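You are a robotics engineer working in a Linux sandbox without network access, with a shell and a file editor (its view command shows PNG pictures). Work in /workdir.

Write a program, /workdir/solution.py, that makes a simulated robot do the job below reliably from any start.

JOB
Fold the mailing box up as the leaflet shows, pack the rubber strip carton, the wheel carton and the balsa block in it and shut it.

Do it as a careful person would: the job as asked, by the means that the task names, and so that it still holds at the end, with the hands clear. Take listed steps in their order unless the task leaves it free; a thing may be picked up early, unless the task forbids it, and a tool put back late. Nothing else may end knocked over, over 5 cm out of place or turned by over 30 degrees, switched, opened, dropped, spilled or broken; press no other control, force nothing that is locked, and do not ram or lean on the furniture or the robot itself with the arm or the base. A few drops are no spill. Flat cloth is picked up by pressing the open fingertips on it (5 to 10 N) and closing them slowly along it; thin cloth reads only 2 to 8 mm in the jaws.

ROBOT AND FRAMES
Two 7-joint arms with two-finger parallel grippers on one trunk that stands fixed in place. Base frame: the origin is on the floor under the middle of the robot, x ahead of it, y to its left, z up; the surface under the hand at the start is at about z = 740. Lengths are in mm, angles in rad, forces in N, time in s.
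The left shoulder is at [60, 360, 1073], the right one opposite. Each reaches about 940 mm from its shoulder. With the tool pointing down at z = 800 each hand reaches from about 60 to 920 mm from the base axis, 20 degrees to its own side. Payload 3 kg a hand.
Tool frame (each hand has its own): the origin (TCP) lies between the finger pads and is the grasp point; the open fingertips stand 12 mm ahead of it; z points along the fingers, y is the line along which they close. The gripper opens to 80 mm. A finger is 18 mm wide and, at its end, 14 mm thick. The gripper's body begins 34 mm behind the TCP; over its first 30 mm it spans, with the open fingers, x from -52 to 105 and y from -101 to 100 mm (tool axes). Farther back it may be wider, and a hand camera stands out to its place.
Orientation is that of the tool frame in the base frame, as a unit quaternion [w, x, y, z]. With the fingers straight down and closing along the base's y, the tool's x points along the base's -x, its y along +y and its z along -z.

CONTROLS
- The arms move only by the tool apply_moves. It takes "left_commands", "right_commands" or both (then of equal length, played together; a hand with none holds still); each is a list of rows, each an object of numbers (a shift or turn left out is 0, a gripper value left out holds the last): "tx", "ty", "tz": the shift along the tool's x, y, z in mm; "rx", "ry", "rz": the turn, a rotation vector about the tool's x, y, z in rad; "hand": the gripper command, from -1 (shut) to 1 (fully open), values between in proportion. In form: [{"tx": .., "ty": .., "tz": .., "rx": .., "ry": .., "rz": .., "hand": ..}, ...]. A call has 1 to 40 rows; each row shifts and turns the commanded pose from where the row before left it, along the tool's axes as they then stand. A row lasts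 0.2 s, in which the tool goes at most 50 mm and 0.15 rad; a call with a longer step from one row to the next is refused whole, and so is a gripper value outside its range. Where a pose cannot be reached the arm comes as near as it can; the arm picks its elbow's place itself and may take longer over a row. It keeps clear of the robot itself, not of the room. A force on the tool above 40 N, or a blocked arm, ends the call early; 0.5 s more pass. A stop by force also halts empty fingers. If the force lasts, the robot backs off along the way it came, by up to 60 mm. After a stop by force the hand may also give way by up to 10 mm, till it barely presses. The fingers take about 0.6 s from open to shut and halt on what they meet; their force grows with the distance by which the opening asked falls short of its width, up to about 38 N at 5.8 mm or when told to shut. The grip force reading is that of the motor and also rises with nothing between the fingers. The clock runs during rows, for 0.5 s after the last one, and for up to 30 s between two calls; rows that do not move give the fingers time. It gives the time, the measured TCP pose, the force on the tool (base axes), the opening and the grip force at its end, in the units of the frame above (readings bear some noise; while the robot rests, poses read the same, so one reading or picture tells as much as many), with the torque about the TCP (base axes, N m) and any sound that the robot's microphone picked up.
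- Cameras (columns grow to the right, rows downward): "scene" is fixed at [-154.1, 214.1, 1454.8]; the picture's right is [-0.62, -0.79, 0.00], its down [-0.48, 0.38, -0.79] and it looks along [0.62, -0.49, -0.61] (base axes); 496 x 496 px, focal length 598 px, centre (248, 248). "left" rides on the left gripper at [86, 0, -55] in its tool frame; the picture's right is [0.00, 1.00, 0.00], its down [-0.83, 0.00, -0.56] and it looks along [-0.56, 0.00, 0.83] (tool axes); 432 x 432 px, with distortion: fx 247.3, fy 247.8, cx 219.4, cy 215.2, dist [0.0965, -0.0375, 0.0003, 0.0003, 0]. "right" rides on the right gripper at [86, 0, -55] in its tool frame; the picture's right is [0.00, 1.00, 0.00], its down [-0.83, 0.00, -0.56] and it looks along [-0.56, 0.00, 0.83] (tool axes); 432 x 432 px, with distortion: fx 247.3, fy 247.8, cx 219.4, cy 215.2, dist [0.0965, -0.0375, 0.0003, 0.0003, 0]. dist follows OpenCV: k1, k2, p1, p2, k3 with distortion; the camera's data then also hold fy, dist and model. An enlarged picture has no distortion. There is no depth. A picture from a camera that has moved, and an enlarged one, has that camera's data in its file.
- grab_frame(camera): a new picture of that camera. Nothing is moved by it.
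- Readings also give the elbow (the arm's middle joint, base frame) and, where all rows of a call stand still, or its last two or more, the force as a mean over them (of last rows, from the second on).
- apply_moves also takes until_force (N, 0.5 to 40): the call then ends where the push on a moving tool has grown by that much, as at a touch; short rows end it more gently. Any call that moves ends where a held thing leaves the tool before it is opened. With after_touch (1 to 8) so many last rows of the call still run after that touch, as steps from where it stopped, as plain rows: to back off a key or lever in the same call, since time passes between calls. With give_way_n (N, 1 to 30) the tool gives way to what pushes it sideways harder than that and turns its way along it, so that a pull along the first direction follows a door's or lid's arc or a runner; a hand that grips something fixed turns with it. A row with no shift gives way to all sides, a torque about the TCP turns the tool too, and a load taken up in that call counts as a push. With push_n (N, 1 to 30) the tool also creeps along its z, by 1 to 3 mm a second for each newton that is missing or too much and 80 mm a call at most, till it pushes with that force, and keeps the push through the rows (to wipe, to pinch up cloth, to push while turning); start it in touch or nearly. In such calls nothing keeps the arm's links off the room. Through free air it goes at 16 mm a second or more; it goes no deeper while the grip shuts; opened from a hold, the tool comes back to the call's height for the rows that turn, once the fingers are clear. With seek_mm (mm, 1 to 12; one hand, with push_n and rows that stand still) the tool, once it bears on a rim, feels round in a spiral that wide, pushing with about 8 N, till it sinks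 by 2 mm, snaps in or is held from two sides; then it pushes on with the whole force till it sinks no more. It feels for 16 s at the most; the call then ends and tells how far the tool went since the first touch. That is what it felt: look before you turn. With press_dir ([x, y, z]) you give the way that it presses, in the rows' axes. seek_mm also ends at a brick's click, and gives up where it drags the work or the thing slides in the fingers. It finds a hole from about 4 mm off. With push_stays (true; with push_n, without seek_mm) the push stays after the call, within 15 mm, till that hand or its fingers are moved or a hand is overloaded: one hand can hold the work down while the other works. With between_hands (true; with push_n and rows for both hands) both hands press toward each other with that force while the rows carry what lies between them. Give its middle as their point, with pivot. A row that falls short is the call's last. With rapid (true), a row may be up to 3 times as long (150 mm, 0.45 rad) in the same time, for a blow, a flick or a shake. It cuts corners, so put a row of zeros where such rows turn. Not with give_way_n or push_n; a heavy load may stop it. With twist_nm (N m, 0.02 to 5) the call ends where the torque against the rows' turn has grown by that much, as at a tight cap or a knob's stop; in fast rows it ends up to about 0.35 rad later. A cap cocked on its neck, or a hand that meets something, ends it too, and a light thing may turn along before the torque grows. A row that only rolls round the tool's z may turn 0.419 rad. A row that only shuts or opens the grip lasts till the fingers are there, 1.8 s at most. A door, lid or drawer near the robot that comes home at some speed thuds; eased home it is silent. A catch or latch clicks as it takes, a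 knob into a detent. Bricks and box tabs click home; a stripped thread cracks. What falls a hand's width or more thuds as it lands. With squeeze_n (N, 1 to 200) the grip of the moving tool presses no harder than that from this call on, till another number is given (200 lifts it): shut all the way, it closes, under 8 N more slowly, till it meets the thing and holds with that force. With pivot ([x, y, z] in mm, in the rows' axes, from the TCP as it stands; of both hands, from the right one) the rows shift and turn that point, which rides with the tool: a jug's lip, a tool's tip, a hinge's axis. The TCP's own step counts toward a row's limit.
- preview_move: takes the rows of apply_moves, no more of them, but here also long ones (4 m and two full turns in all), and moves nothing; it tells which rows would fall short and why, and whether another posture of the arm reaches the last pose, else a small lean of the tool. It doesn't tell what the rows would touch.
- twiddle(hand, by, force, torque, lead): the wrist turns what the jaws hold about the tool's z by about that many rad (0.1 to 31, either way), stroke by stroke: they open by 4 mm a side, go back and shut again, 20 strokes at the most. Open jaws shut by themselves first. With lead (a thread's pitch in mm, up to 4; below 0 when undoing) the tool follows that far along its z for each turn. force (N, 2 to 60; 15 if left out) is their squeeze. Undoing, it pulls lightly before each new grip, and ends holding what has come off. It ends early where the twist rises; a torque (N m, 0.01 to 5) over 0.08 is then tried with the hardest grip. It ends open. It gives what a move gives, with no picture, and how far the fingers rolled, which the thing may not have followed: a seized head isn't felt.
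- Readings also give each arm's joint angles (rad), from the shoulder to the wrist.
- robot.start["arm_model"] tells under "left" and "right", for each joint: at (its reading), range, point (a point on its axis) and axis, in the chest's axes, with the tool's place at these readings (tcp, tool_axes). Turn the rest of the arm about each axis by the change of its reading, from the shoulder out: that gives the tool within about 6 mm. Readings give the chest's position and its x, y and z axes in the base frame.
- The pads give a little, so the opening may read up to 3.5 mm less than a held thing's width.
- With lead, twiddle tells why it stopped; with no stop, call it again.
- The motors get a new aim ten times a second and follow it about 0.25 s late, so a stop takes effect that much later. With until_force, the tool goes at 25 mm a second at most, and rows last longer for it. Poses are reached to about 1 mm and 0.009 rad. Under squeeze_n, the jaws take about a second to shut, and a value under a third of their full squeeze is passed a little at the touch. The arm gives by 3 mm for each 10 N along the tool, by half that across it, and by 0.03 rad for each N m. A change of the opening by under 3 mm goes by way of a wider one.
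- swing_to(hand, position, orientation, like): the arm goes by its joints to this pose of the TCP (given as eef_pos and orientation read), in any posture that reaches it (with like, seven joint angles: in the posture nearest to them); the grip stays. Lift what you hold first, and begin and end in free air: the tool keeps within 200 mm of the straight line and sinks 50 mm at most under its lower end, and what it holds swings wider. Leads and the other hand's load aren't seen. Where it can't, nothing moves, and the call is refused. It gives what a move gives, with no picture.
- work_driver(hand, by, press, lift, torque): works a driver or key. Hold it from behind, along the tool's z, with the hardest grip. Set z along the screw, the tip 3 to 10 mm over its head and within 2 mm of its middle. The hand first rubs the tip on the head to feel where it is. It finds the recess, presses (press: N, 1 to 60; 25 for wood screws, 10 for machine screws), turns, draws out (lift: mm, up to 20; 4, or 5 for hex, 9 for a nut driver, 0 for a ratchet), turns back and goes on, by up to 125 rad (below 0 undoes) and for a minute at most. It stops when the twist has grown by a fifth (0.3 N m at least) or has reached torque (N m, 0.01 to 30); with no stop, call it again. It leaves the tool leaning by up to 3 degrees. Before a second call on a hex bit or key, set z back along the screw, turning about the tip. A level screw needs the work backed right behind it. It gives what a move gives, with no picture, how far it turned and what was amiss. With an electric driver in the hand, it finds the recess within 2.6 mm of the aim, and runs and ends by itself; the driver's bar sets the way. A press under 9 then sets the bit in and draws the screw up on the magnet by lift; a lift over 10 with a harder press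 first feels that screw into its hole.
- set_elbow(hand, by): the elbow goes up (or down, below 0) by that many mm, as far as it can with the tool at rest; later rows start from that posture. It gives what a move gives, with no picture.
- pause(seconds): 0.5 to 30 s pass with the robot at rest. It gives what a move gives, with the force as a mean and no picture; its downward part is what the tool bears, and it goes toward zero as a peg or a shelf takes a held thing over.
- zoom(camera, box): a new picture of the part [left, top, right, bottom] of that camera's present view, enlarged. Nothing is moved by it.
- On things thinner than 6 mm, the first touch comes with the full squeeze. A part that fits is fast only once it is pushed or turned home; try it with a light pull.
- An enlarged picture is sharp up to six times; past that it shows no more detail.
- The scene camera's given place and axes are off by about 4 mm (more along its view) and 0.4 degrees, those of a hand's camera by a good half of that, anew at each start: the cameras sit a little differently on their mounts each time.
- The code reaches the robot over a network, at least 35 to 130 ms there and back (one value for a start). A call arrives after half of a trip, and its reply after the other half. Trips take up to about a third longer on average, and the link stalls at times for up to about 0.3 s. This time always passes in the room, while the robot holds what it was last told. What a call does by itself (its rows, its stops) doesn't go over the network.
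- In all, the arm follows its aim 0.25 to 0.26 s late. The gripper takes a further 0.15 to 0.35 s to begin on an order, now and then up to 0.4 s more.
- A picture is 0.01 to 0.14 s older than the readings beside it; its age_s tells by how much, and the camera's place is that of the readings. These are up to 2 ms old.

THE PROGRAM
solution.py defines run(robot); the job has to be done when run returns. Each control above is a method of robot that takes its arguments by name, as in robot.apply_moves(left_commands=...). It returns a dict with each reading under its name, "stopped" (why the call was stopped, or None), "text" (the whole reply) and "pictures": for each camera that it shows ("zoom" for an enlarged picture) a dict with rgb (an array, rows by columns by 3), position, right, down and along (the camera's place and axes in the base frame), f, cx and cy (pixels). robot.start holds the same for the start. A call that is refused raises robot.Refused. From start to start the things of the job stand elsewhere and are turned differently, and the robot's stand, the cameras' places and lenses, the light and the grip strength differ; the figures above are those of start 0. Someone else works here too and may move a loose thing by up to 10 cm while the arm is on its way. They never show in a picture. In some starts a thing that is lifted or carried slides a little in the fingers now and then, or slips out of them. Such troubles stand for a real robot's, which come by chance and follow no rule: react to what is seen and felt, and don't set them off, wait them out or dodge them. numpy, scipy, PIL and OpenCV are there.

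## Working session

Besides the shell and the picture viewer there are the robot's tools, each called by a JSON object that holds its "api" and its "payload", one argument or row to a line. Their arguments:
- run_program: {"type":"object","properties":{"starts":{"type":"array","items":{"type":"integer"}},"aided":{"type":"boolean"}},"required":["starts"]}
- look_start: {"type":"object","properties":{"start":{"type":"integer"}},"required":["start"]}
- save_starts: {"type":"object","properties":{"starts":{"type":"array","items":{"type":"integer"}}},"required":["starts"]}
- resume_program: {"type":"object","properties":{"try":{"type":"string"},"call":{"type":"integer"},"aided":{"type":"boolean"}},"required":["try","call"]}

Start 0 reads:
t: 0.0
left_eef_pos: [586.5, -18.2, 986.2]
left_orientation: [0.0, 0.0, 1.0, 0.0]
left_ft_force: [-0.4, 0.8, -0.2]
left_ft_torque: [0.03, 0.0, 0.0]
left_grip_width: 80.1
left_grasp_force: 0.0
left_joint angles: [0.504, 0.384, 0.133, 1.772, -0.059, 0.99, 0.661]
left_elbow: [225.3, 257.4, 1336.1]
right_eef_pos: [417.8, -530.0, 1076.6]
right_orientation: [0.0, 0.0, 1.0, 0.0]
right_ft_force: [-0.3, -0.3, 0.8]
right_ft_torque: [-0.02, 0.01, 0.0]
right_grip_width: 80.2
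right_grasp_force: 0.1
right_joint angles: [-0.429, -0.469, -0.014, 2.531, -0.007, 1.08, -0.438]
right_elbow: [-2.5, -332.0, 1390.0]
chest position: [0.1, -0.2, 1072.9]
chest axes: [[1.0, 0.0004, 0.0], [-0.0004, 1.0, 0.0], [0.0, 0.0, 1.0]]
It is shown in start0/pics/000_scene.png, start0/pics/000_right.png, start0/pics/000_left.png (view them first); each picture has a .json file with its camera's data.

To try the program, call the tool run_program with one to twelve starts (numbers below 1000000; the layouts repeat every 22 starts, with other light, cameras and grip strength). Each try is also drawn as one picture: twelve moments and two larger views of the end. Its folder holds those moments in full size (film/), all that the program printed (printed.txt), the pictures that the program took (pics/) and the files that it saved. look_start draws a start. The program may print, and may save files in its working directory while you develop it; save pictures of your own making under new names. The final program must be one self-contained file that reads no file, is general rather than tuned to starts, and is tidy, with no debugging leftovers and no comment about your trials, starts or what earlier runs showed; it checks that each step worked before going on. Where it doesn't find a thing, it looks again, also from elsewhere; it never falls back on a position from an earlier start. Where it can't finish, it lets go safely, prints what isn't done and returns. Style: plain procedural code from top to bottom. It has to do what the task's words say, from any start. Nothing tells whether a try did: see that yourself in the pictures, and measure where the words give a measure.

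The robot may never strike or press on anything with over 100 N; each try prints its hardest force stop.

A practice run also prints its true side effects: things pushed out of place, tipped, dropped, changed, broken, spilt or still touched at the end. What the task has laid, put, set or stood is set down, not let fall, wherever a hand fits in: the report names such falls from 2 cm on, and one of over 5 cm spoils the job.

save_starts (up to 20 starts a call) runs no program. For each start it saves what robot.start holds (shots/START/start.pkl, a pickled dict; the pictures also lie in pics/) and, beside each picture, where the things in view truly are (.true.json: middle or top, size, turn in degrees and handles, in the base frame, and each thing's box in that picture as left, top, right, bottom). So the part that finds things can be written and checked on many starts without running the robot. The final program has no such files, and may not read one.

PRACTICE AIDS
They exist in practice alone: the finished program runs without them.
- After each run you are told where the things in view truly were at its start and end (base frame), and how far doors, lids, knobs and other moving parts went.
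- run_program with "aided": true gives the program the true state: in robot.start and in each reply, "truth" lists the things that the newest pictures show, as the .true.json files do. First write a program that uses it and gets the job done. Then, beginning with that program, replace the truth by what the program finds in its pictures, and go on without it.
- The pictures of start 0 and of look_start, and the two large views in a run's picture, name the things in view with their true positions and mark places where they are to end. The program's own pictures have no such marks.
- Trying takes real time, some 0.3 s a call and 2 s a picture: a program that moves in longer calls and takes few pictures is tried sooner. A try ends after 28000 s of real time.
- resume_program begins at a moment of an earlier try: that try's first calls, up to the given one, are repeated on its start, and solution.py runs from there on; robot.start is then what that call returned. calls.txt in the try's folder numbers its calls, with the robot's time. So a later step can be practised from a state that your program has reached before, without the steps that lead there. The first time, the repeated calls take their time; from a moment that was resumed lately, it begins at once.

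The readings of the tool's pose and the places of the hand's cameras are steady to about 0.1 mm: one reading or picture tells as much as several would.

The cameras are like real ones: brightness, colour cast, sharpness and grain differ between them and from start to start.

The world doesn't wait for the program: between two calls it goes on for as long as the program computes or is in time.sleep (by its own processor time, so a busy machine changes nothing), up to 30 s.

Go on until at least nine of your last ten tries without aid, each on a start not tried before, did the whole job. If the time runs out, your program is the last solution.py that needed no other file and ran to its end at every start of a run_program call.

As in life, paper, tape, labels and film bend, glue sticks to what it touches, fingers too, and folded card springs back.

```bash
cd /workdir; ls -laR . | head -50; cat start0/pics/*.json; nproc; free -g; python3 -V
```

```text
.:
total 16
drwxr-xr-x  4 agent agent 4096 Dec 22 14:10 .
drwxr-xr-x 22 root  root  4096 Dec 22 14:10 ..
drwxr-xr-x  2 agent agent 4096 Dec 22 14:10 pics
drwxr-xr-x  3 agent agent 4096 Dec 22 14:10 start0

./pics:
total 8
drwxr-xr-x 2 agent agent 4096 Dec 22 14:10 .
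drwxr-xr-x 4 agent agent 4096 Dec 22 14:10 ..

./start0:
total 12
drwxr-xr-x 3 agent agent 4096 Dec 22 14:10 .
drwxr-xr-x 4 agent agent 4096 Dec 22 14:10 ..
drwxr-xr-x 2 agent agent 4096 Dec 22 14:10 pics

./start0/pics:
total 892
drwxr-xr-x 2 agent agent   4096 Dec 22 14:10 .
drwxr-xr-x 3 agent agent   4096 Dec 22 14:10 ..
-rw-r--r-- 1 agent agent    272 Jan  1  1970 000_left.json
-rw-r--r-- 1 agent agent 236523 Jan  1  1970 000_left.png
-rw-r--r-- 1 agent agent    271 Jan  1  1970 000_right.json
-rw-r--r-- 1 agent agent 255802 Jan  1  1970 000_right.png
-rw-r--r-- 1 agent agent    196 Jan  1  1970 000_scene.json
-rw-r--r-- 1 agent agent 394917 Jan  1  1970 000_scene.png
{"position": [500.9, -18.2, 1040.8], "right": [-0.0002, 1.0, 0.0009], "down": [0.8268, -0.0003, 0.5624], "along": [0.5624, 0.0009, -0.8268], "f": 247.3, "cx": 219.4, "cy": 215.2, "fy": 247.8, "dist": [0.0965, -0.0375, 0.0003, 0.0003, 0], "model": "radial", "age_s": 0.137}{"position": [332.6, -529.3, 1131.5], "right": [-0.0002, 1.0, 0.0007], "down": [0.827, -0.0002, 0.5621], "along": [0.5621, 0.0007, -0.827], "f": 247.3, "cx": 219.4, "cy": 215.2, "fy": 247.8, "dist": [0.0965, -0.0375, 0.0003, 0.0003, 0], "model": "radial", "age_s": 0.115}{"position": [-154.1, 214.1, 1454.8], "right": [-0.6165, -0.7874, 0.0], "down": [-0.4802, 0.376, -0.7925], "along": [0.624, -0.4886, -0.6099], "f": 597.7, "cx": 248.0, "cy": 248.0, "age_s": 0.114}2
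               total        used        free      shared  buff/cache   available
Mem:               3           0           3           0           0           3
Swap:              0           0           0
Python 3.13.15
```

View /workdir/start0/pics/000_scene.png

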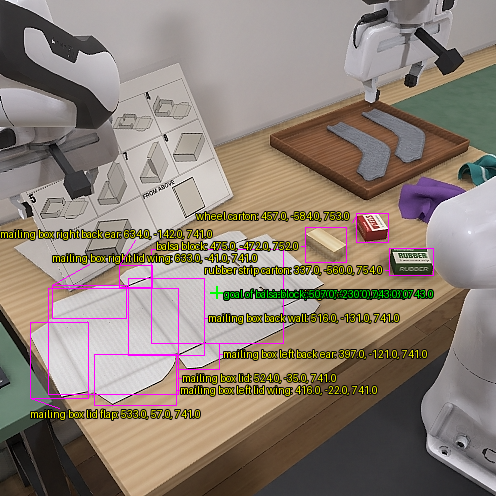

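View /workdir/start0/pics/000_left.png

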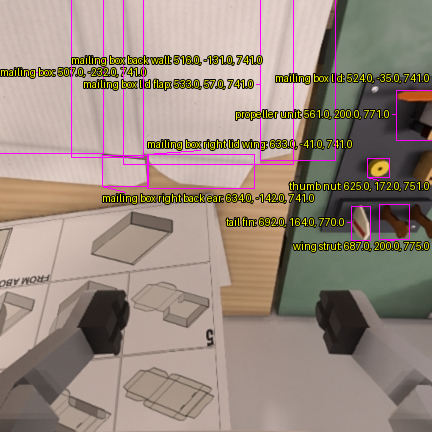

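View /workdir/start0/pics/000_right.png

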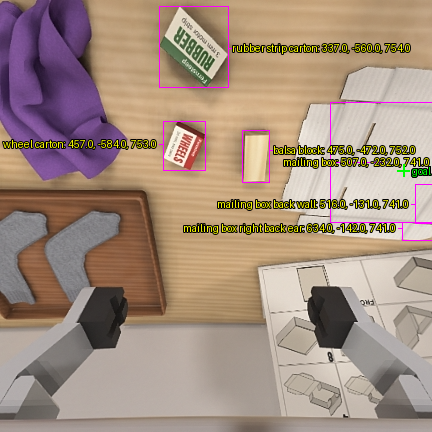

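{"api": "save_starts", "payload": {
  "starts": [0,1,2,3,4,5,6,7,8,9,10,11,12,13,14,15,16,17,18,19]
}}

```text
shots/0: start.pkl, pics/000_scene.true.json, pics/000_right.true.json, pics/000_left.true.json
shots/1: start.pkl, pics/000_scene.true.json, pics/000_right.true.json, pics/000_left.true.json
shots/2: start.pkl, pics/000_scene.true.json, pics/000_right.true.json, pics/000_left.true.json
shots/3: start.pkl, pics/000_scene.true.json, pics/000_right.true.json, pics/000_left.true.json
shots/4: start.pkl, pics/000_scene.true.json, pics/000_right.true.json, pics/000_left.true.json
shots/5: start.pkl, pics/000_scene.true.json, pics/000_right.true.json, pics/000_left.true.json
shots/6: start.pkl, pics/000_scene.true.json, pics/000_right.true.json, pics/000_left.true.json
shots/7: start.pkl, pics/000_scene.true.json, pics/000_right.true.json, pics/000_left.true.json
shots/8: start.pkl, pics/000_scene.true.json, pics/000_right.true.json, pics/000_left.true.json
shots/9: start.pkl, pics/000_scene.true.json, pics/000_right.true.json, pics/000_left.true.json
shots/10: start.pkl, pics/000_scene.true.json, pics/000_right.true.json, pics/000_left.true.json
shots/11: start.pkl, pics/000_scene.true.json, pics/000_right.true.json, pics/000_left.true.json
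shots/12: start.pkl, pics/000_scene.true.json, pics/000_right.true.json, pics/000_left.true.json
shots/13: start.pkl, pics/000_scene.true.json, pics/000_right.true.json, pics/000_left.true.json
shots/14: start.pkl, pics/000_scene.true.json, pics/000_right.true.json, pics/000_left.true.json
shots/15: start.pkl, pics/000_scene.true.json, pics/000_right.true.json, pics/000_left.true.json
shots/16: start.pkl, pics/000_scene.true.json, pics/000_right.true.json, pics/000_left.true.json
shots/17: start.pkl, pics/000_scene.true.json, pics/000_right.true.json, pics/000_left.true.json
shots/18: start.pkl, pics/000_scene.true.json, pics/000_right.true.json, pics/000_left.true.json
shots/19: start.pkl, pics/000_scene.true.json, pics/000_right.true.json, pics/000_left.true.json
```

{"api": "save_starts", "payload": {
  "starts": [20,21]
}}

```text
shots/20: start.pkl, pics/000_scene.true.json, pics/000_right.true.json, pics/000_left.true.json
shots/21: start.pkl, pics/000_scene.true.json, pics/000_right.true.json, pics/000_left.true.json
```

```bash
cd /workdir; ls -R shots/0; cat shots/0/pics/*.true.json; python3 -c "
import pickle
s=pickle.load(open('shots/0/start.pkl','rb'))
for k,v in s.items():
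    if k=='pictures':
        for c,p in v.items(): print(c,{a:(b if a!='rgb' else b.shape) for a,b in p.items()})
    else: print(k,':',v)
"; pip list 2>/dev/null
```

```text
shots/0:
pics
start.pkl

shots/0/pics:
000_left.json
000_left.png
000_left.true.json
000_right.json
000_right.png
000_right.true.json
000_scene.json
000_scene.png
000_scene.true.json
{"time_s": 0.0, "things": [{"name": "mailing box", "centre": [507.0, -232.0, 741.0], "size": [193.0, 158.0, 3.0], "yaw": -5.0, "tilt": 0, "foot_top_z": [740.0, 743.0], "box": [-3, -8, 103, 153]}, {"name": "rubber strip carton", "centre": [337.0, -560.0, 754.0], "size": [70.0, 45.0, 28.0], "yaw": -128.0, "tilt": 0, "foot_top_z": [740.0, 768.0]}, {"name": "mailing box inside", "top": [507.0, -230.0, 743.0], "size": [166.0, 121.0], "yaw": -5.0}, {"name": "wheel carton", "centre": [457.0, -584.0, 753.0], "size": [55.0, 45.0, 26.0], "yaw": -27.0, "tilt": 0, "foot_top_z": [740.0, 766.0]}, {"name": "balsa block", "centre": [475.0, -472.0, 752.0], "size": [75.0, 35.0, 25.0], "yaw": -179.0, "tilt": 0, "foot_top_z": [740.0, 765.0]}, {"name": "mailing box right lid wing", "centre": [633.0, -41.0, 741.0], "handles": [[646.0, -32.0, 741.0]], "moves": "turns", "axis": [-0.09, -1.0, 0.0], "pivot": [616.0, -43.0, 741.0], "now": 0.0, "shut_open": [90.0, 0.0], "box": [147, 154, 254, 188]}, {"name": "mailing box lid", "centre": [524.0, -35.0, 741.0], "moves": "turns", "axis": [1.0, -0.09, 0.0], "pivot": [518.0, -108.0, 741.0], "now": 0.0, "shut_open": [90.0, 0.0], "box": [123, -7, 293, 164]}, {"name": "mailing box lid flap", "centre": [533.0, 57.0, 741.0], "handles": [[534.0, 68.0, 741.0]], "moves": "turns", "axis": [1.0, -0.09, 0.0], "pivot": [531.0, 39.0, 741.0], "now": 0.0, "shut_open": [90.0, 0.0], "box": [260, -7, 335, 160]}, {"name":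 "mailing box right back ear", "centre": [634.0, -142.0, 741.0], "handles": [[632.0, -122.0, 741.0]], "moves": "turns", "axis": [1.0, -0.09, 0.0], "pivot": [633.0, -167.0, 741.0], "now": 0.0, "shut_open": [90.0, 0.0], "box": [102, 155, 148, 186]}, {"name": "mailing box back wall", "centre": [516.0, -131.0, 741.0], "moves": "turns", "axis": [1.0, -0.09, 0.0], "pivot": [514.0, -153.0, 741.0], "now": -0.0, "shut_open": [90.0, 0.0], "box": [71, -8, 143, 157]}, {"name": "mailing box left lid wing", "centre": [416.0, -22.0, 741.0], "handles": [[405.0, -11.0, 741.0]], "moves": "turns", "axis": [0.09, 1.0, 0.0], "pivot": [433.0, -26.0, 741.0], "now": 0.0, "shut_open": [90.0, 0.0]}, {"name": "tail fin", "centre": [692.0, 164.0, 770.0], "size": [3.0, 35.0, 51.0], "yaw": -90.0, "tilt": 2, "foot_top_z": [745.0, 796.0], "box": [351, 206, 370, 240]}, {"name": "thumb nut", "centre": [625.0, 172.0, 751.0], "size": [20.0, 20.0, 13.0], "yaw": 90.0, "tilt": 0, "foot_top_z": [745.0, 758.0], "box": [367, 158, 389, 177]}, {"name": "propeller unit", "centre": [561.0, 200.0, 771.0], "size": [96.0, 48.0, 22.0], "yaw": -90.0, "tilt": 0, "foot_top_z": [760.0, 782.0], "box": [396, 90, 442, 140]}, {"name": "wing strut", "centre": [687.0, 200.0, 775.0], "size": [3.0, 23.0, 60.0], "yaw": -90.0, "tilt": 0, "foot_top_z": [745.0, 805.0], "box": [379, 204, 409, 239]}, {"name": "mailing box left back ear", "centre": [397.0, -121.0, 741.0], "handles": [[408.0, -103.0, 741.0]], "moves": "turns", "axis": [1.0, -0.09, 0.0], "pivot": [394.0, -146.0, 741.0], "now": 0.0, "shut_open": [90.0, 0.0]}]}{"time_s": 0.0, "things": [{"name": "mailing box", "centre": [507.0, -232.0, 741.0], "size": [193.0, 158.0, 3.0], "yaw": -5.0, "tilt": 0, "foot_top_z": [740.0, 743.0], "box": [330, 102, 441, 222]}, {"name": "rubber strip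 carton", "centre": [337.0, -560.0, 754.0], "size": [70.0, 45.0, 28.0], "yaw": -128.0, "tilt": 0, "foot_top_z": [740.0, 768.0], "box": [159, 6, 228, 87]}, {"name": "mailing box inside", "top": [507.0, -230.0, 743.0], "size": [166.0, 121.0], "yaw": -5.0}, {"name": "wheel carton", "centre": [457.0, -584.0, 753.0], "size": [55.0, 45.0, 26.0], "yaw": -27.0, "tilt": 0, "foot_top_z": [740.0, 766.0], "box": [163, 121, 205, 170]}, {"name": "balsa block", "centre": [475.0, -472.0, 752.0], "size": [75.0, 35.0, 25.0], "yaw": -179.0, "tilt": 0, "foot_top_z": [740.0, 765.0], "box": [242, 130, 269, 182]}, {"name": "mailing box right lid wing", "centre": [633.0, -41.0, 741.0], "handles": [[646.0, -32.0, 741.0]], "moves": "turns", "axis": [-0.09, -1.0, 0.0], "pivot": [616.0, -43.0, 741.0], "now": 0.0, "shut_open": [90.0, 0.0]}, {"name": "mailing box lid", "centre": [524.0, -35.0, 741.0], "moves": "turns", "axis": [1.0, -0.09, 0.0], "pivot": [518.0, -108.0, 741.0], "now": 0.0, "shut_open": [90.0, 0.0]}, {"name": "mailing box lid flap", "centre": [533.0, 57.0, 741.0], "handles": [[534.0, 68.0, 741.0]], "moves": "turns", "axis": [1.0, -0.09, 0.0], "pivot": [531.0, 39.0, 741.0], "now": 0.0, "shut_open": [90.0, 0.0]}, {"name": "mailing box right back ear", "centre": [634.0, -142.0, 741.0], "handles": [[632.0, -122.0, 741.0]], "moves": "turns", "axis": [1.0, -0.09, 0.0], "pivot": [633.0, -167.0, 741.0], "now": 0.0, "shut_open": [90.0, 0.0], "box": [402, 222, 440, 240]}, {"name": "mailing box back wall", "centre": [516.0, -131.0, 741.0], "moves": "turns", "axis": [1.0, -0.09, 0.0], "pivot": [514.0, -153.0, 741.0], "now": -0.0, "shut_open": [90.0, 0.0], "box": [415, 184, 440, 223]}, {"name": "mailing box left lid wing", "centre": [416.0, -22.0, 741.0], "handles": [[405.0, -11.0, 741.0]], "moves":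 "turns", "axis": [0.09, 1.0, 0.0], "pivot": [433.0, -26.0, 741.0], "now": 0.0, "shut_open": [90.0, 0.0]}, {"name": "tail fin", "centre": [692.0, 164.0, 770.0], "size": [3.0, 35.0, 51.0], "yaw": -90.0, "tilt": 2, "foot_top_z": [745.0, 796.0]}, {"name": "thumb nut", "centre": [625.0, 172.0, 751.0], "size": [20.0, 20.0, 13.0], "yaw": 90.0, "tilt": 0, "foot_top_z": [745.0, 758.0]}, {"name": "propeller unit", "centre": [561.0, 200.0, 771.0], "size": [96.0, 48.0, 22.0], "yaw": -90.0, "tilt": 0, "foot_top_z": [760.0, 782.0]}, {"name": "wing strut", "centre": [687.0, 200.0, 775.0], "size": [3.0, 23.0, 60.0], "yaw": -90.0, "tilt": 0, "foot_top_z": [745.0, 805.0]}, {"name": "mailing box left back ear", "centre": [397.0, -121.0, 741.0], "handles": [[408.0, -103.0, 741.0]], "moves": "turns", "axis": [1.0, -0.09, 0.0], "pivot": [394.0, -146.0, 741.0], "now": 0.0, "shut_open": [90.0, 0.0]}]}{"time_s": 0.0, "things": [{"name": "mailing box", "centre": [507.0, -232.0, 741.0], "size": [193.0, 158.0, 3.0], "yaw": -5.0, "tilt": 0, "foot_top_z": [740.0, 743.0], "box": [151, 249, 283, 343]}, {"name": "rubber strip carton", "centre": [337.0, -560.0, 754.0], "size": [70.0, 45.0, 28.0], "yaw": -128.0, "tilt": 0, "foot_top_z": [740.0, 768.0], "box": [389, 248, 433, 275]}, {"name": "mailing box inside", "top": [507.0, -230.0, 743.0], "size": [166.0, 121.0], "yaw": -5.0}, {"name": "wheel carton", "centre": [457.0, -584.0, 753.0], "size": [55.0, 45.0, 26.0], "yaw": -27.0, "tilt": 0, "foot_top_z": [740.0, 766.0], "box": [356, 213, 388, 242]}, {"name": "balsa block", "centre": [475.0, -472.0, 752.0], "size": [75.0, 35.0, 25.0], "yaw": -179.0, "tilt": 0, "foot_top_z": [740.0, 765.0], "box": [305, 227, 346, 262]}, {"name": "mailing box right lid wing", "centre": [633.0, -41.0, 741.0], "handles": [[646.0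, -32.0, 741.0]], "moves": "turns", "axis": [-0.09, -1.0, 0.0], "pivot": [616.0, -43.0, 741.0], "now": 0.0, "shut_open": [90.0, 0.0], "box": [52, 285, 126, 318]}, {"name": "mailing box lid", "centre": [524.0, -35.0, 741.0], "moves": "turns", "axis": [1.0, -0.09, 0.0], "pivot": [518.0, -108.0, 741.0], "now": 0.0, "shut_open": [90.0, 0.0], "box": [48, 288, 178, 394]}, {"name": "mailing box lid flap", "centre": [533.0, 57.0, 741.0], "handles": [[534.0, 68.0, 741.0]], "moves": "turns", "axis": [1.0, -0.09, 0.0], "pivot": [531.0, 39.0, 741.0], "now": 0.0, "shut_open": [90.0, 0.0], "box": [30, 322, 88, 398]}, {"name": "mailing box right back ear", "centre": [634.0, -142.0, 741.0], "handles": [[632.0, -122.0, 741.0]], "moves": "turns", "axis": [1.0, -0.09, 0.0], "pivot": [633.0, -167.0, 741.0], "now": 0.0, "shut_open": [90.0, 0.0], "box": [119, 265, 152, 287]}, {"name": "mailing box back wall", "centre": [516.0, -131.0, 741.0], "moves": "turns", "axis": [1.0, -0.09, 0.0], "pivot": [514.0, -153.0, 741.0], "now": -0.0, "shut_open": [90.0, 0.0], "box": [128, 278, 204, 355]}, {"name": "mailing box left lid wing", "centre": [416.0, -22.0, 741.0], "handles": [[405.0, -11.0, 741.0]], "moves": "turns", "axis": [0.09, 1.0, 0.0], "pivot": [433.0, -26.0, 741.0], "now": 0.0, "shut_open": [90.0, 0.0], "box": [94, 354, 176, 405]}, {"name": "tail fin", "centre": [692.0, 164.0, 770.0], "size": [3.0, 35.0, 51.0], "yaw": -90.0, "tilt": 2, "foot_top_z": [745.0, 796.0]}, {"name": "thumb nut", "centre": [625.0, 172.0, 751.0], "size": [20.0, 20.0, 13.0], "yaw": 90.0, "tilt": 0, "foot_top_z": [745.0, 758.0]}, {"name": "propeller unit", "centre": [561.0, 200.0, 771.0], "size": [96.0, 48.0, 22.0], "yaw": -90.0, "tilt": 0, "foot_top_z": [760.0, 782.0]}, {"name": "wing strut", "centre": [687.0, 200.0, 775.0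], "size": [3.0, 23.0, 60.0], "yaw": -90.0, "tilt": 0, "foot_top_z": [745.0, 805.0]}, {"name": "mailing box left back ear", "centre": [397.0, -121.0, 741.0], "handles": [[408.0, -103.0, 741.0]], "moves": "turns", "axis": [1.0, -0.09, 0.0], "pivot": [394.0, -146.0, 741.0], "now": 0.0, "shut_open": [90.0, 0.0], "box": [178, 343, 219, 369]}]}stopped : None
text : t: 0.0
left_eef_pos: [586.5, -18.2, 986.2]
left_orientation: [0.0, 0.0, 1.0, 0.0]
left_ft_force: [-0.4, 0.8, -0.2]
left_ft_torque: [0.03, 0.0, 0.0]
left_grip_width: 80.1
left_grasp_force: 0.0
left_joint angles: [0.504, 0.384, 0.133, 1.772, -0.059, 0.99, 0.661]
left_elbow: [225.3, 257.4, 1336.1]
right_eef_pos: [417.8, -530.0, 1076.6]
right_orientation: [0.0, 0.0, 1.0, 0.0]
right_ft_force: [-0.3, -0.3, 0.8]
right_ft_torque: [-0.02, 0.01, 0.0]
right_grip_width: 80.2
right_grasp_force: 0.1
right_joint angles: [-0.429, -0.469, -0.014, 2.531, -0.007, 1.08, -0.438]
right_elbow: [-2.5, -332.0, 1390.0]
chest position: [0.1, -0.2, 1072.9]
chest axes: [[1.0, 0.0004, 0.0], [-0.0004, 1.0, 0.0], [0.0, 0.0, 1.0]]
t : 0.0
left_eef_pos : [586.5, -18.2, 986.2]
left_orientation : [0.0, 0.0, 1.0, 0.0]
left_ft_force : [-0.4, 0.8, -0.2]
left_ft_torque : [0.03, 0.0, 0.0]
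left_grip_width : 80.1
left_grasp_force : 0.0
left_joint angles : [0.504, 0.384, 0.133, 1.772, -0.059, 0.99, 0.661]
left_elbow : [225.3, 257.4, 1336.1]
right_eef_pos : [417.8, -530.0, 1076.6]
right_orientation : [0.0, 0.0, 1.0, 0.0]
right_ft_force : [-0.3, -0.3, 0.8]
right_ft_torque : [-0.02, 0.01, 0.0]
right_grip_width : 80.2
right_grasp_force : 0.1
right_joint angles : [-0.429, -0.469, -0.014, 2.531, -0.007, 1.08, -0.438]
right_elbow : [-2.5, -332.0, 1390.0]
chest position : [0.1, -0.2, 1072.9]
chest axes : [[1.0, 0.0004, 0.0], [-0.0004, 1.0, 0.0], [0.0, 0.0, 1.0]]
scene {'position': array([-154.1,  214.1, 1454.8]), 'right': array([-0.6165, -0.7874,  0.    ]), 'down': array([-0.4802,  0.376 , -0.7925]), 'along': array([ 0.624 , -0.4886, -0.6099]), 'f': 597.7, 'cx': 248.0, 'cy': 248.0, 'age_s': 0.114, 'rgb': (496, 496, 3)}
right {'position': array([ 332.6, -529.3, 1131.5]), 'right': array([-2.e-04,  1.e+00,  7.e-04]), 'down': array([ 8.270e-01, -2.000e-04,  5.621e-01]), 'along': array([ 5.621e-01,  7.000e-04, -8.270e-01]), 'f': 247.3, 'cx': 219.4, 'cy': 215.2, 'fy': 247.8, 'dist': array([ 0.0965, -0.0375,  0.0003,  0.0003,  0.    ]), 'model': 'radial', 'age_s': 0.115, 'rgb': (432, 432, 3)}
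left {'position': array([ 500.9,  -18.2, 1040.8]), 'right': array([-2.e-04,  1.e+00,  9.e-04]), 'down': array([ 8.268e-01, -3.000e-04,  5.624e-01]), 'along': array([ 0.5624,  0.0009, -0.8268]), 'f': 247.3, 'cx': 219.4, 'cy': 215.2, 'fy': 247.8, 'dist': array([ 0.0965, -0.0375,  0.0003,  0.0003,  0.    ]), 'model': 'radial', 'age_s': 0.137, 'rgb': (432, 432, 3)}
arm_model : {'left': {'at': [0.50527, 0.38485, 0.13212, 1.77116, -0.05934, 0.98943, 0.66078], 'range': [[-2.86234, 2.86234], [-1.72788, 1.72788], [-2.86234, 2.86234], [0.10472, 3.03687], [-2.86234, 2.86234], [-0.57596, 3.12414], [-3.64774, 2.07694]], 'point': [[60.0, 360.0, 0.0], [60.0, 360.0, 0.0], [163.8, 302.6, 292.9], [224.9, 256.4, 262.2], [517.0, 35.7, 120.1], [517.0, 35.7, 120.1], [586.5, -18.3, 13.1]], 'axis': [[0.0, 0.0, -1.0], [0.484, 0.8751, 0.0], [-0.3285, 0.1817, -0.9269], [0.5866, 0.8083, -0.0495], [-0.66, 0.5126, 0.5492], [0.6134, 0.7898, 0.0], [0.0, -0.0001, 1.0]], 'slides': [False, False, False, False, False, False, False], 'tcp': [586.5, -18.3, -86.9], 'tool_axes': [[-1.0, -0.0003, 0.0], [-0.0003, 1.0, 0.0001], [0.0, 0.0001, -1.0]]}, 'right': {'at': [-0.42848, -0.46949, -0.01466, 2.53125, -0.00768, 1.08018, -0.43843], 'range': [[-2.86234, 2.86234], [-1.72788, 1.72788], [-2.86234, 2.86234], [0.10472, 3.03687], [-2.86234, 2.86234], [-0.57596, 3.12414], [-3.64774, 2.07694]], 'point': [[60.0, -360.0, 0.0], [60.0, -360.0, 0.0], [-70.0, -300.6, 281.8], [-3.6, -332.3, 319.1], [338.0, -493.0, 210.8], [338.0, -493.0, 210.8], [417.6, -530.3, 103.8]], 'axis': [[0.0, 0.0, 1.0], [0.4156, 0.9096, 0.0], [-0.4115, 0.188, 0.8918], [0.4274, 0.904, 0.0067], [0.7986, -0.3741, -0.4715], [0.4242, 0.9056, -0.0001], [-0.0003, 0.0001, -1.0]], 'slides': [False, False, False, False, False, False, False], 'tcp': [417.6, -530.3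, 3.8], 'tool_axes': [[-1.0, -0.0003, 0.0003], [-0.0003, 1.0, 0.0001], [-0.0003, 0.0001, -1.0]]}}
```

```bash
cd /workdir; python3 -m pip list 2>/dev/null; which gcc g++ clang; python3 -c "
import pickle, json, numpy as np
from PIL import Image
ims=[]
for i in range(22):
    s=pickle.load(open(f'shots/{i}/start.pkl','rb'))
    ims.append(s['pictures']['scene']['rgb'])
    t=json.load(open(f'shots/{i}/pics/000_scene.true.json'))
    d={x['name']:x for x in t['things']}
    print(i, [ (n[:6], d[n]['centre'], d[n]['size'], d[n]['yaw']) for n in ['mailing box','rubber strip carton','wheel carton','balsa block'] if n in d], d.get('mailing box inside',{}).get('size'))
    print('    ', s['left_eef_pos'], s['right_eef_pos'], s['chest position'], s['pictures']['scene']['position'])
for k in range(4):
    sub=ims[k*6:(k+1)*6]
    while len(sub)<6: sub.append(np.zeros_like(ims[0]))
    Image.fromarray(np.vstack([np.hstack(sub[:3]),np.hstack(sub[3:])])).save(f'/tmp/m{k}.png')
"
```

```text
0 [('mailin', [507.0, -232.0, 741.0], [193.0, 158.0, 3.0], -5.0), ('rubber', [337.0, -560.0, 754.0], [70.0, 45.0, 28.0], -128.0), ('wheel ', [457.0, -584.0, 753.0], [55.0, 45.0, 26.0], -27.0), ('balsa ', [475.0, -472.0, 752.0], [75.0, 35.0, 25.0], -179.0)] [166.0, 121.0]
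     [586.5, -18.2, 986.2] [417.8, -530.0, 1076.6] [0.1, -0.2, 1072.9] [-154.1  214.1 1454.8]
1 [('mailin', [621.0, 83.0, 741.0], [193.0, 158.0, 3.0], 15.0), ('rubber', [818.0, -62.0, 754.0], [70.0, 45.0, 28.0], 15.0), ('wheel ', [897.0, -212.0, 753.0], [55.0, 45.0, 26.0], -26.0), ('balsa ', [766.0, -232.0, 752.0], [75.0, 35.0, 25.0], 70.0)] [166.0, 121.0]
     [626.7, 252.3, 1006.5] [484.3, -251.4, 1012.9] [0.1, 0.1, 1073.0] [ 771.3 -497.  1644.4]
2 [('mailin', [524.0, 206.0, 741.0], [193.0, 158.0, 3.0], 15.0), ('rubber', [699.0, -30.0, 754.0], [70.0, 45.0, 28.0], 109.0), ('wheel ', [518.0, -177.0, 753.0], [55.0, 45.0, 26.0], -87.0), ('balsa ', [470.0, -57.0, 752.0], [75.0, 35.0, 25.0], -93.0)] [166.0, 121.0]
     [453.2, 280.0, 1001.3] [584.0, -135.7, 989.1] [0.1, 0.0, 1072.8] [  96.3 1160.  2136.8]
3 [('mailin', [547.0, 98.0, 741.0], [193.0, 158.0, 3.0], 34.0), ('rubber', [710.0, -109.0, 754.0], [70.0, 45.0, 28.0], 88.0), ('wheel ', [553.0, -148.0, 753.0], [55.0, 45.0, 26.0], -106.0), ('balsa ', [416.0, -88.0, 752.0], [75.0, 35.0, 25.0], -142.0)] [166.0, 121.0]
     [560.9, 171.8, 975.7] [485.9, -251.7, 988.5] [0.0, -0.1, 1072.9] [  58.3 1100.  2083.8]
4 [('mailin', [387.0, -299.0, 741.0], [193.0, 158.0, 3.0], 9.0), ('rubber', [518.0, -603.0, 754.0], [70.0, 45.0, 28.0], 160.0), ('wheel ', [345.0, -527.0, 753.0], [55.0, 45.0, 26.0], -77.0), ('balsa ', [335.0, -656.0, 752.0], [75.0, 35.0, 25.0], 127.0)] [166.0, 121.0]
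     [482.5, -50.4, 1012.4] [417.7, -533.7, 1002.8] [-0.1, 0.1, 1073.0] [ 178.  1016.9 1782.1]
5 [('mailin', [510.0, 196.0, 741.0], [193.0, 158.0, 3.0], -17.0), ('rubber', [663.0, -158.0, 754.0], [70.0, 45.0, 28.0], 25.0), ('wheel ', [496.0, -127.0, 753.0], [55.0, 45.0, 26.0], -176.0), ('balsa ', [625.0, -51.0, 752.0], [75.0, 35.0, 25.0], 170.0)] [166.0, 121.0]
     [589.8, 278.2, 1001.0] [589.6, -163.9, 989.7] [0.1, -0.0, 1073.1] [ 132.5 1453.1 1799.8]
6 [('mailin', [459.0, -314.0, 741.0], [193.0, 158.0, 3.0], 6.0), ('rubber', [416.0, -618.0, 754.0], [70.0, 45.0, 28.0], -166.0), ('wheel ', [324.0, -628.0, 753.0], [55.0, 45.0, 26.0], -174.0), ('balsa ', [573.0, -593.0, 752.0], [75.0, 35.0, 25.0], 42.0)] [166.0, 121.0]
     [408.6, -40.0, 1056.9] [390.9, -546.3, 994.6] [-0.2, -0.0, 1073.2] [  173.8 -1172.4  1739.6]
7 [('mailin', [571.0, 80.0, 741.0], [193.0, 158.0, 3.0], 27.0), ('rubber', [788.0, 122.0, 754.0], [70.0, 45.0, 28.0], -59.0), ('wheel ', [846.0, -42.0, 753.0], [55.0, 45.0, 26.0], 134.0), ('balsa ', [753.0, -106.0, 752.0], [75.0, 35.0, 25.0], 84.0)] [166.0, 121.0]
     [454.4, 253.9, 1026.0] [637.0, -173.5, 1015.7] [-0.2, -0.1, 1072.7] [  811.8 -1220.5  1772.7]
8 [('mailin', [570.0, 191.0, 741.0], [193.0, 158.0, 3.0], 15.0), ('rubber', [450.0, -222.0, 754.0], [70.0, 45.0, 28.0], 86.0), ('wheel ', [640.0, -182.0, 753.0], [55.0, 45.0, 26.0], -121.0), ('balsa ', [498.0, -122.0, 752.0], [75.0, 35.0, 25.0], -174.0)] [166.0, 121.0]
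     [565.7, 208.9, 989.0] [539.5, -220.3, 1063.4] [-0.1, -0.2, 1072.9] [ 241.2 -952.8 1649.4]
9 [('mailin', [555.0, 170.0, 741.0], [193.0, 158.0, 3.0], -6.0), ('rubber', [435.0, -98.0, 754.0], [70.0, 45.0, 28.0], -69.0), ('wheel ', [573.0, -171.0, 753.0], [55.0, 45.0, 26.0], 136.0), ('balsa ', [555.0, -82.0, 752.0], [75.0, 35.0, 25.0], 163.0)] [166.0, 121.0]
     [576.4, 303.1, 1052.5] [550.7, -244.5, 1054.1] [-0.1, -0.0, 1073.0] [ 264.1  752.1 1464.6]
10 [('mailin', [545.0, -247.0, 741.0], [193.0, 158.0, 3.0], 6.0), ('rubber', [636.0, -514.0, 754.0], [70.0, 45.0, 28.0], -114.0), ('wheel ', [530.0, -509.0, 753.0], [55.0, 45.0, 26.0], 99.0), ('balsa ', [429.0, -513.0, 752.0], [75.0, 35.0, 25.0], -158.0)] [166.0, 121.0]
     [558.5, -33.2, 1025.4] [422.5, -521.9, 998.8] [0.2, -0.0, 1073.0] [  184.4 -1119.6  1703.4]
11 [('mailin', [481.0, 175.0, 741.0], [193.0, 158.0, 3.0], -1.0), ('rubber', [535.0, -68.0, 754.0], [70.0, 45.0, 28.0], -123.0), ('wheel ', [304.0, -21.0, 753.0], [55.0, 45.0, 26.0], 162.0), ('balsa ', [542.0, -167.0, 752.0], [75.0, 35.0, 25.0], 14.0)] [166.0, 121.0]
     [501.0, 312.1, 1042.5] [492.8, -153.9, 1017.8] [-0.1, 0.1, 1073.1] [ 185.9  832.9 1313.3]
12 [('mailin', [489.0, -255.0, 741.0], [193.0, 158.0, 3.0], 20.0), ('rubber', [512.0, -609.0, 754.0], [70.0, 45.0, 28.0], 177.0), ('wheel ', [618.0, -506.0, 753.0], [55.0, 45.0, 26.0], 86.0), ('balsa ', [342.0, -562.0, 752.0], [75.0, 35.0, 25.0], -109.0)] [166.0, 121.0]
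     [476.1, -93.5, 1039.2] [384.9, -550.6, 1011.7] [0.0, 0.0, 1073.0] [ 154.6 -984.9 1372.3]
13 [('mailin', [544.0, 217.0, 741.0], [193.0, 158.0, 3.0], 75.0), ('rubber', [865.0, 116.0, 754.0], [70.0, 45.0, 28.0], 153.0), ('wheel ', [782.0, 15.0, 753.0], [55.0, 45.0, 26.0], 27.0), ('balsa ', [706.0, -98.0, 752.0], [75.0, 35.0, 25.0], 28.0)] [166.0, 121.0]
     [582.6, 349.5, 1066.3] [534.2, -163.3, 1080.6] [0.2, -0.0, 1073.0] [ 399.  -980.7 2068.4]
14 [('mailin', [584.0, 175.0, 741.0], [193.0, 158.0, 3.0], 35.0), ('rubber', [860.0, 87.0, 754.0], [70.0, 45.0, 28.0], 169.0), ('wheel ', [805.0, -58.0, 753.0], [55.0, 45.0, 26.0], -33.0), ('balsa ', [741.0, -143.0, 752.0], [75.0, 35.0, 25.0], -84.0)] [166.0, 121.0]
     [524.2, 283.1, 1037.1] [556.1, -126.6, 1081.1] [0.0, 0.0, 1073.1] [1011.5 -853.1 1522.2]
15 [('mailin', [576.0, 118.0, 741.0], [193.0, 158.0, 3.0], 67.0), ('rubber', [838.0, -14.0, 754.0], [70.0, 45.0, 28.0], 171.0), ('wheel ', [832.0, 123.0, 753.0], [55.0, 45.0, 26.0], -59.0), ('balsa ', [661.0, -175.0, 752.0], [75.0, 35.0, 25.0], -10.0)] [166.0, 121.0]
     [481.3, 259.3, 981.4] [557.5, -183.6, 1039.9] [-0.1, 0.1, 1073.1] [ 931.8 -372.1 1597. ]
16 [('mailin', [522.0, 160.0, 741.0], [193.0, 158.0, 3.0], 37.0), ('rubber', [836.0, 184.0, 754.0], [70.0, 45.0, 28.0], -172.0), ('wheel ', [767.0, 80.0, 753.0], [55.0, 45.0, 26.0], -11.0), ('balsa ', [729.0, -65.0, 752.0], [75.0, 35.0, 25.0], -156.0)] [166.0, 121.0]
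     [521.7, 312.7, 1077.4] [582.3, -150.4, 991.7] [0.1, -0.2, 1073.0] [ 893.8 -419.6 1543.6]
17 [('mailin', [615.0, 152.0, 741.0], [193.0, 158.0, 3.0], 84.0), ('rubber', [898.0, 109.0, 754.0], [70.0, 45.0, 28.0], 123.0), ('wheel ', [690.0, -63.0, 753.0], [55.0, 45.0, 26.0], -153.0), ('balsa ', [818.0, -98.0, 752.0], [75.0, 35.0, 25.0], -44.0)] [166.0, 121.0]
     [494.3, 215.2, 1072.6] [532.7, -183.4, 1007.2] [0.0, -0.0, 1073.0] [ 869.7 -879.7 1610.3]
18 [('mailin', [481.0, -321.0, 741.0], [193.0, 158.0, 3.0], -12.0), ('rubber', [644.0, -500.0, 754.0], [70.0, 45.0, 28.0], 96.0), ('wheel ', [350.0, -562.0, 753.0], [55.0, 45.0, 26.0], -170.0), ('balsa ', [571.0, -578.0, 752.0], [75.0, 35.0, 25.0], 75.0)] [166.0, 121.0]
     [481.1, -63.3, 1029.4] [432.9, -464.3, 1059.6] [0.2, 0.1, 1072.9] [ 174.5 -834.3 1580.9]
19 [('mailin', [595.0, 86.0, 741.0], [193.0, 158.0, 3.0], 78.0), ('rubber', [860.0, 123.0, 754.0], [70.0, 45.0, 28.0], 51.0), ('wheel ', [892.0, -113.0, 753.0], [55.0, 45.0, 26.0], -139.0), ('balsa ', [807.0, -181.0, 752.0], [75.0, 35.0, 25.0], 24.0)] [166.0, 121.0]
     [589.8, 190.1, 1034.8] [537.5, -171.0, 1036.2] [-0.1, 0.1, 1072.9] [ 1001.1 -1099.7  2025.3]
20 [('mailin', [564.0, -282.0, 741.0], [193.0, 158.0, 3.0], 1.0), ('rubber', [636.0, -536.0, 754.0], [70.0, 45.0, 28.0], -111.0), ('wheel ', [543.0, -567.0, 753.0], [55.0, 45.0, 26.0], 154.0), ('balsa ', [398.0, -425.0, 752.0], [75.0, 35.0, 25.0], 125.0)] [166.0, 121.0]
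     [480.6, -66.1, 1009.7] [403.9, -536.4, 1008.0] [-0.0, -0.1, 1073.0] [ -295.3 -1338.6  1827. ]
21 [('mailin', [531.0, 131.0, 741.0], [193.0, 158.0, 3.0], 30.0), ('rubber', [876.0, 113.0, 754.0], [70.0, 45.0, 28.0], -149.0), ('wheel ', [803.0, -33.0, 753.0], [55.0, 45.0, 26.0], 125.0), ('balsa ', [746.0, -63.0, 752.0], [75.0, 35.0, 25.0], 138.0)] [166.0, 121.0]
     [537.4, 232.5, 979.5] [630.0, -152.3, 1052.1] [0.1, 0.1, 1073.0] [ 364.4 -533.2 1382.4]which: no gcc in (/usr/local/sbin:/usr/local/bin:/usr/sbin:/usr/bin:/sbin:/bin)
which: no g++ in (/usr/local/sbin:/usr/local/bin:/usr/sbin:/usr/bin:/sbin:/bin)
which: no clang in (/usr/local/sbin:/usr/local/bin:/usr/sbin:/usr/bin:/sbin:/bin)
```

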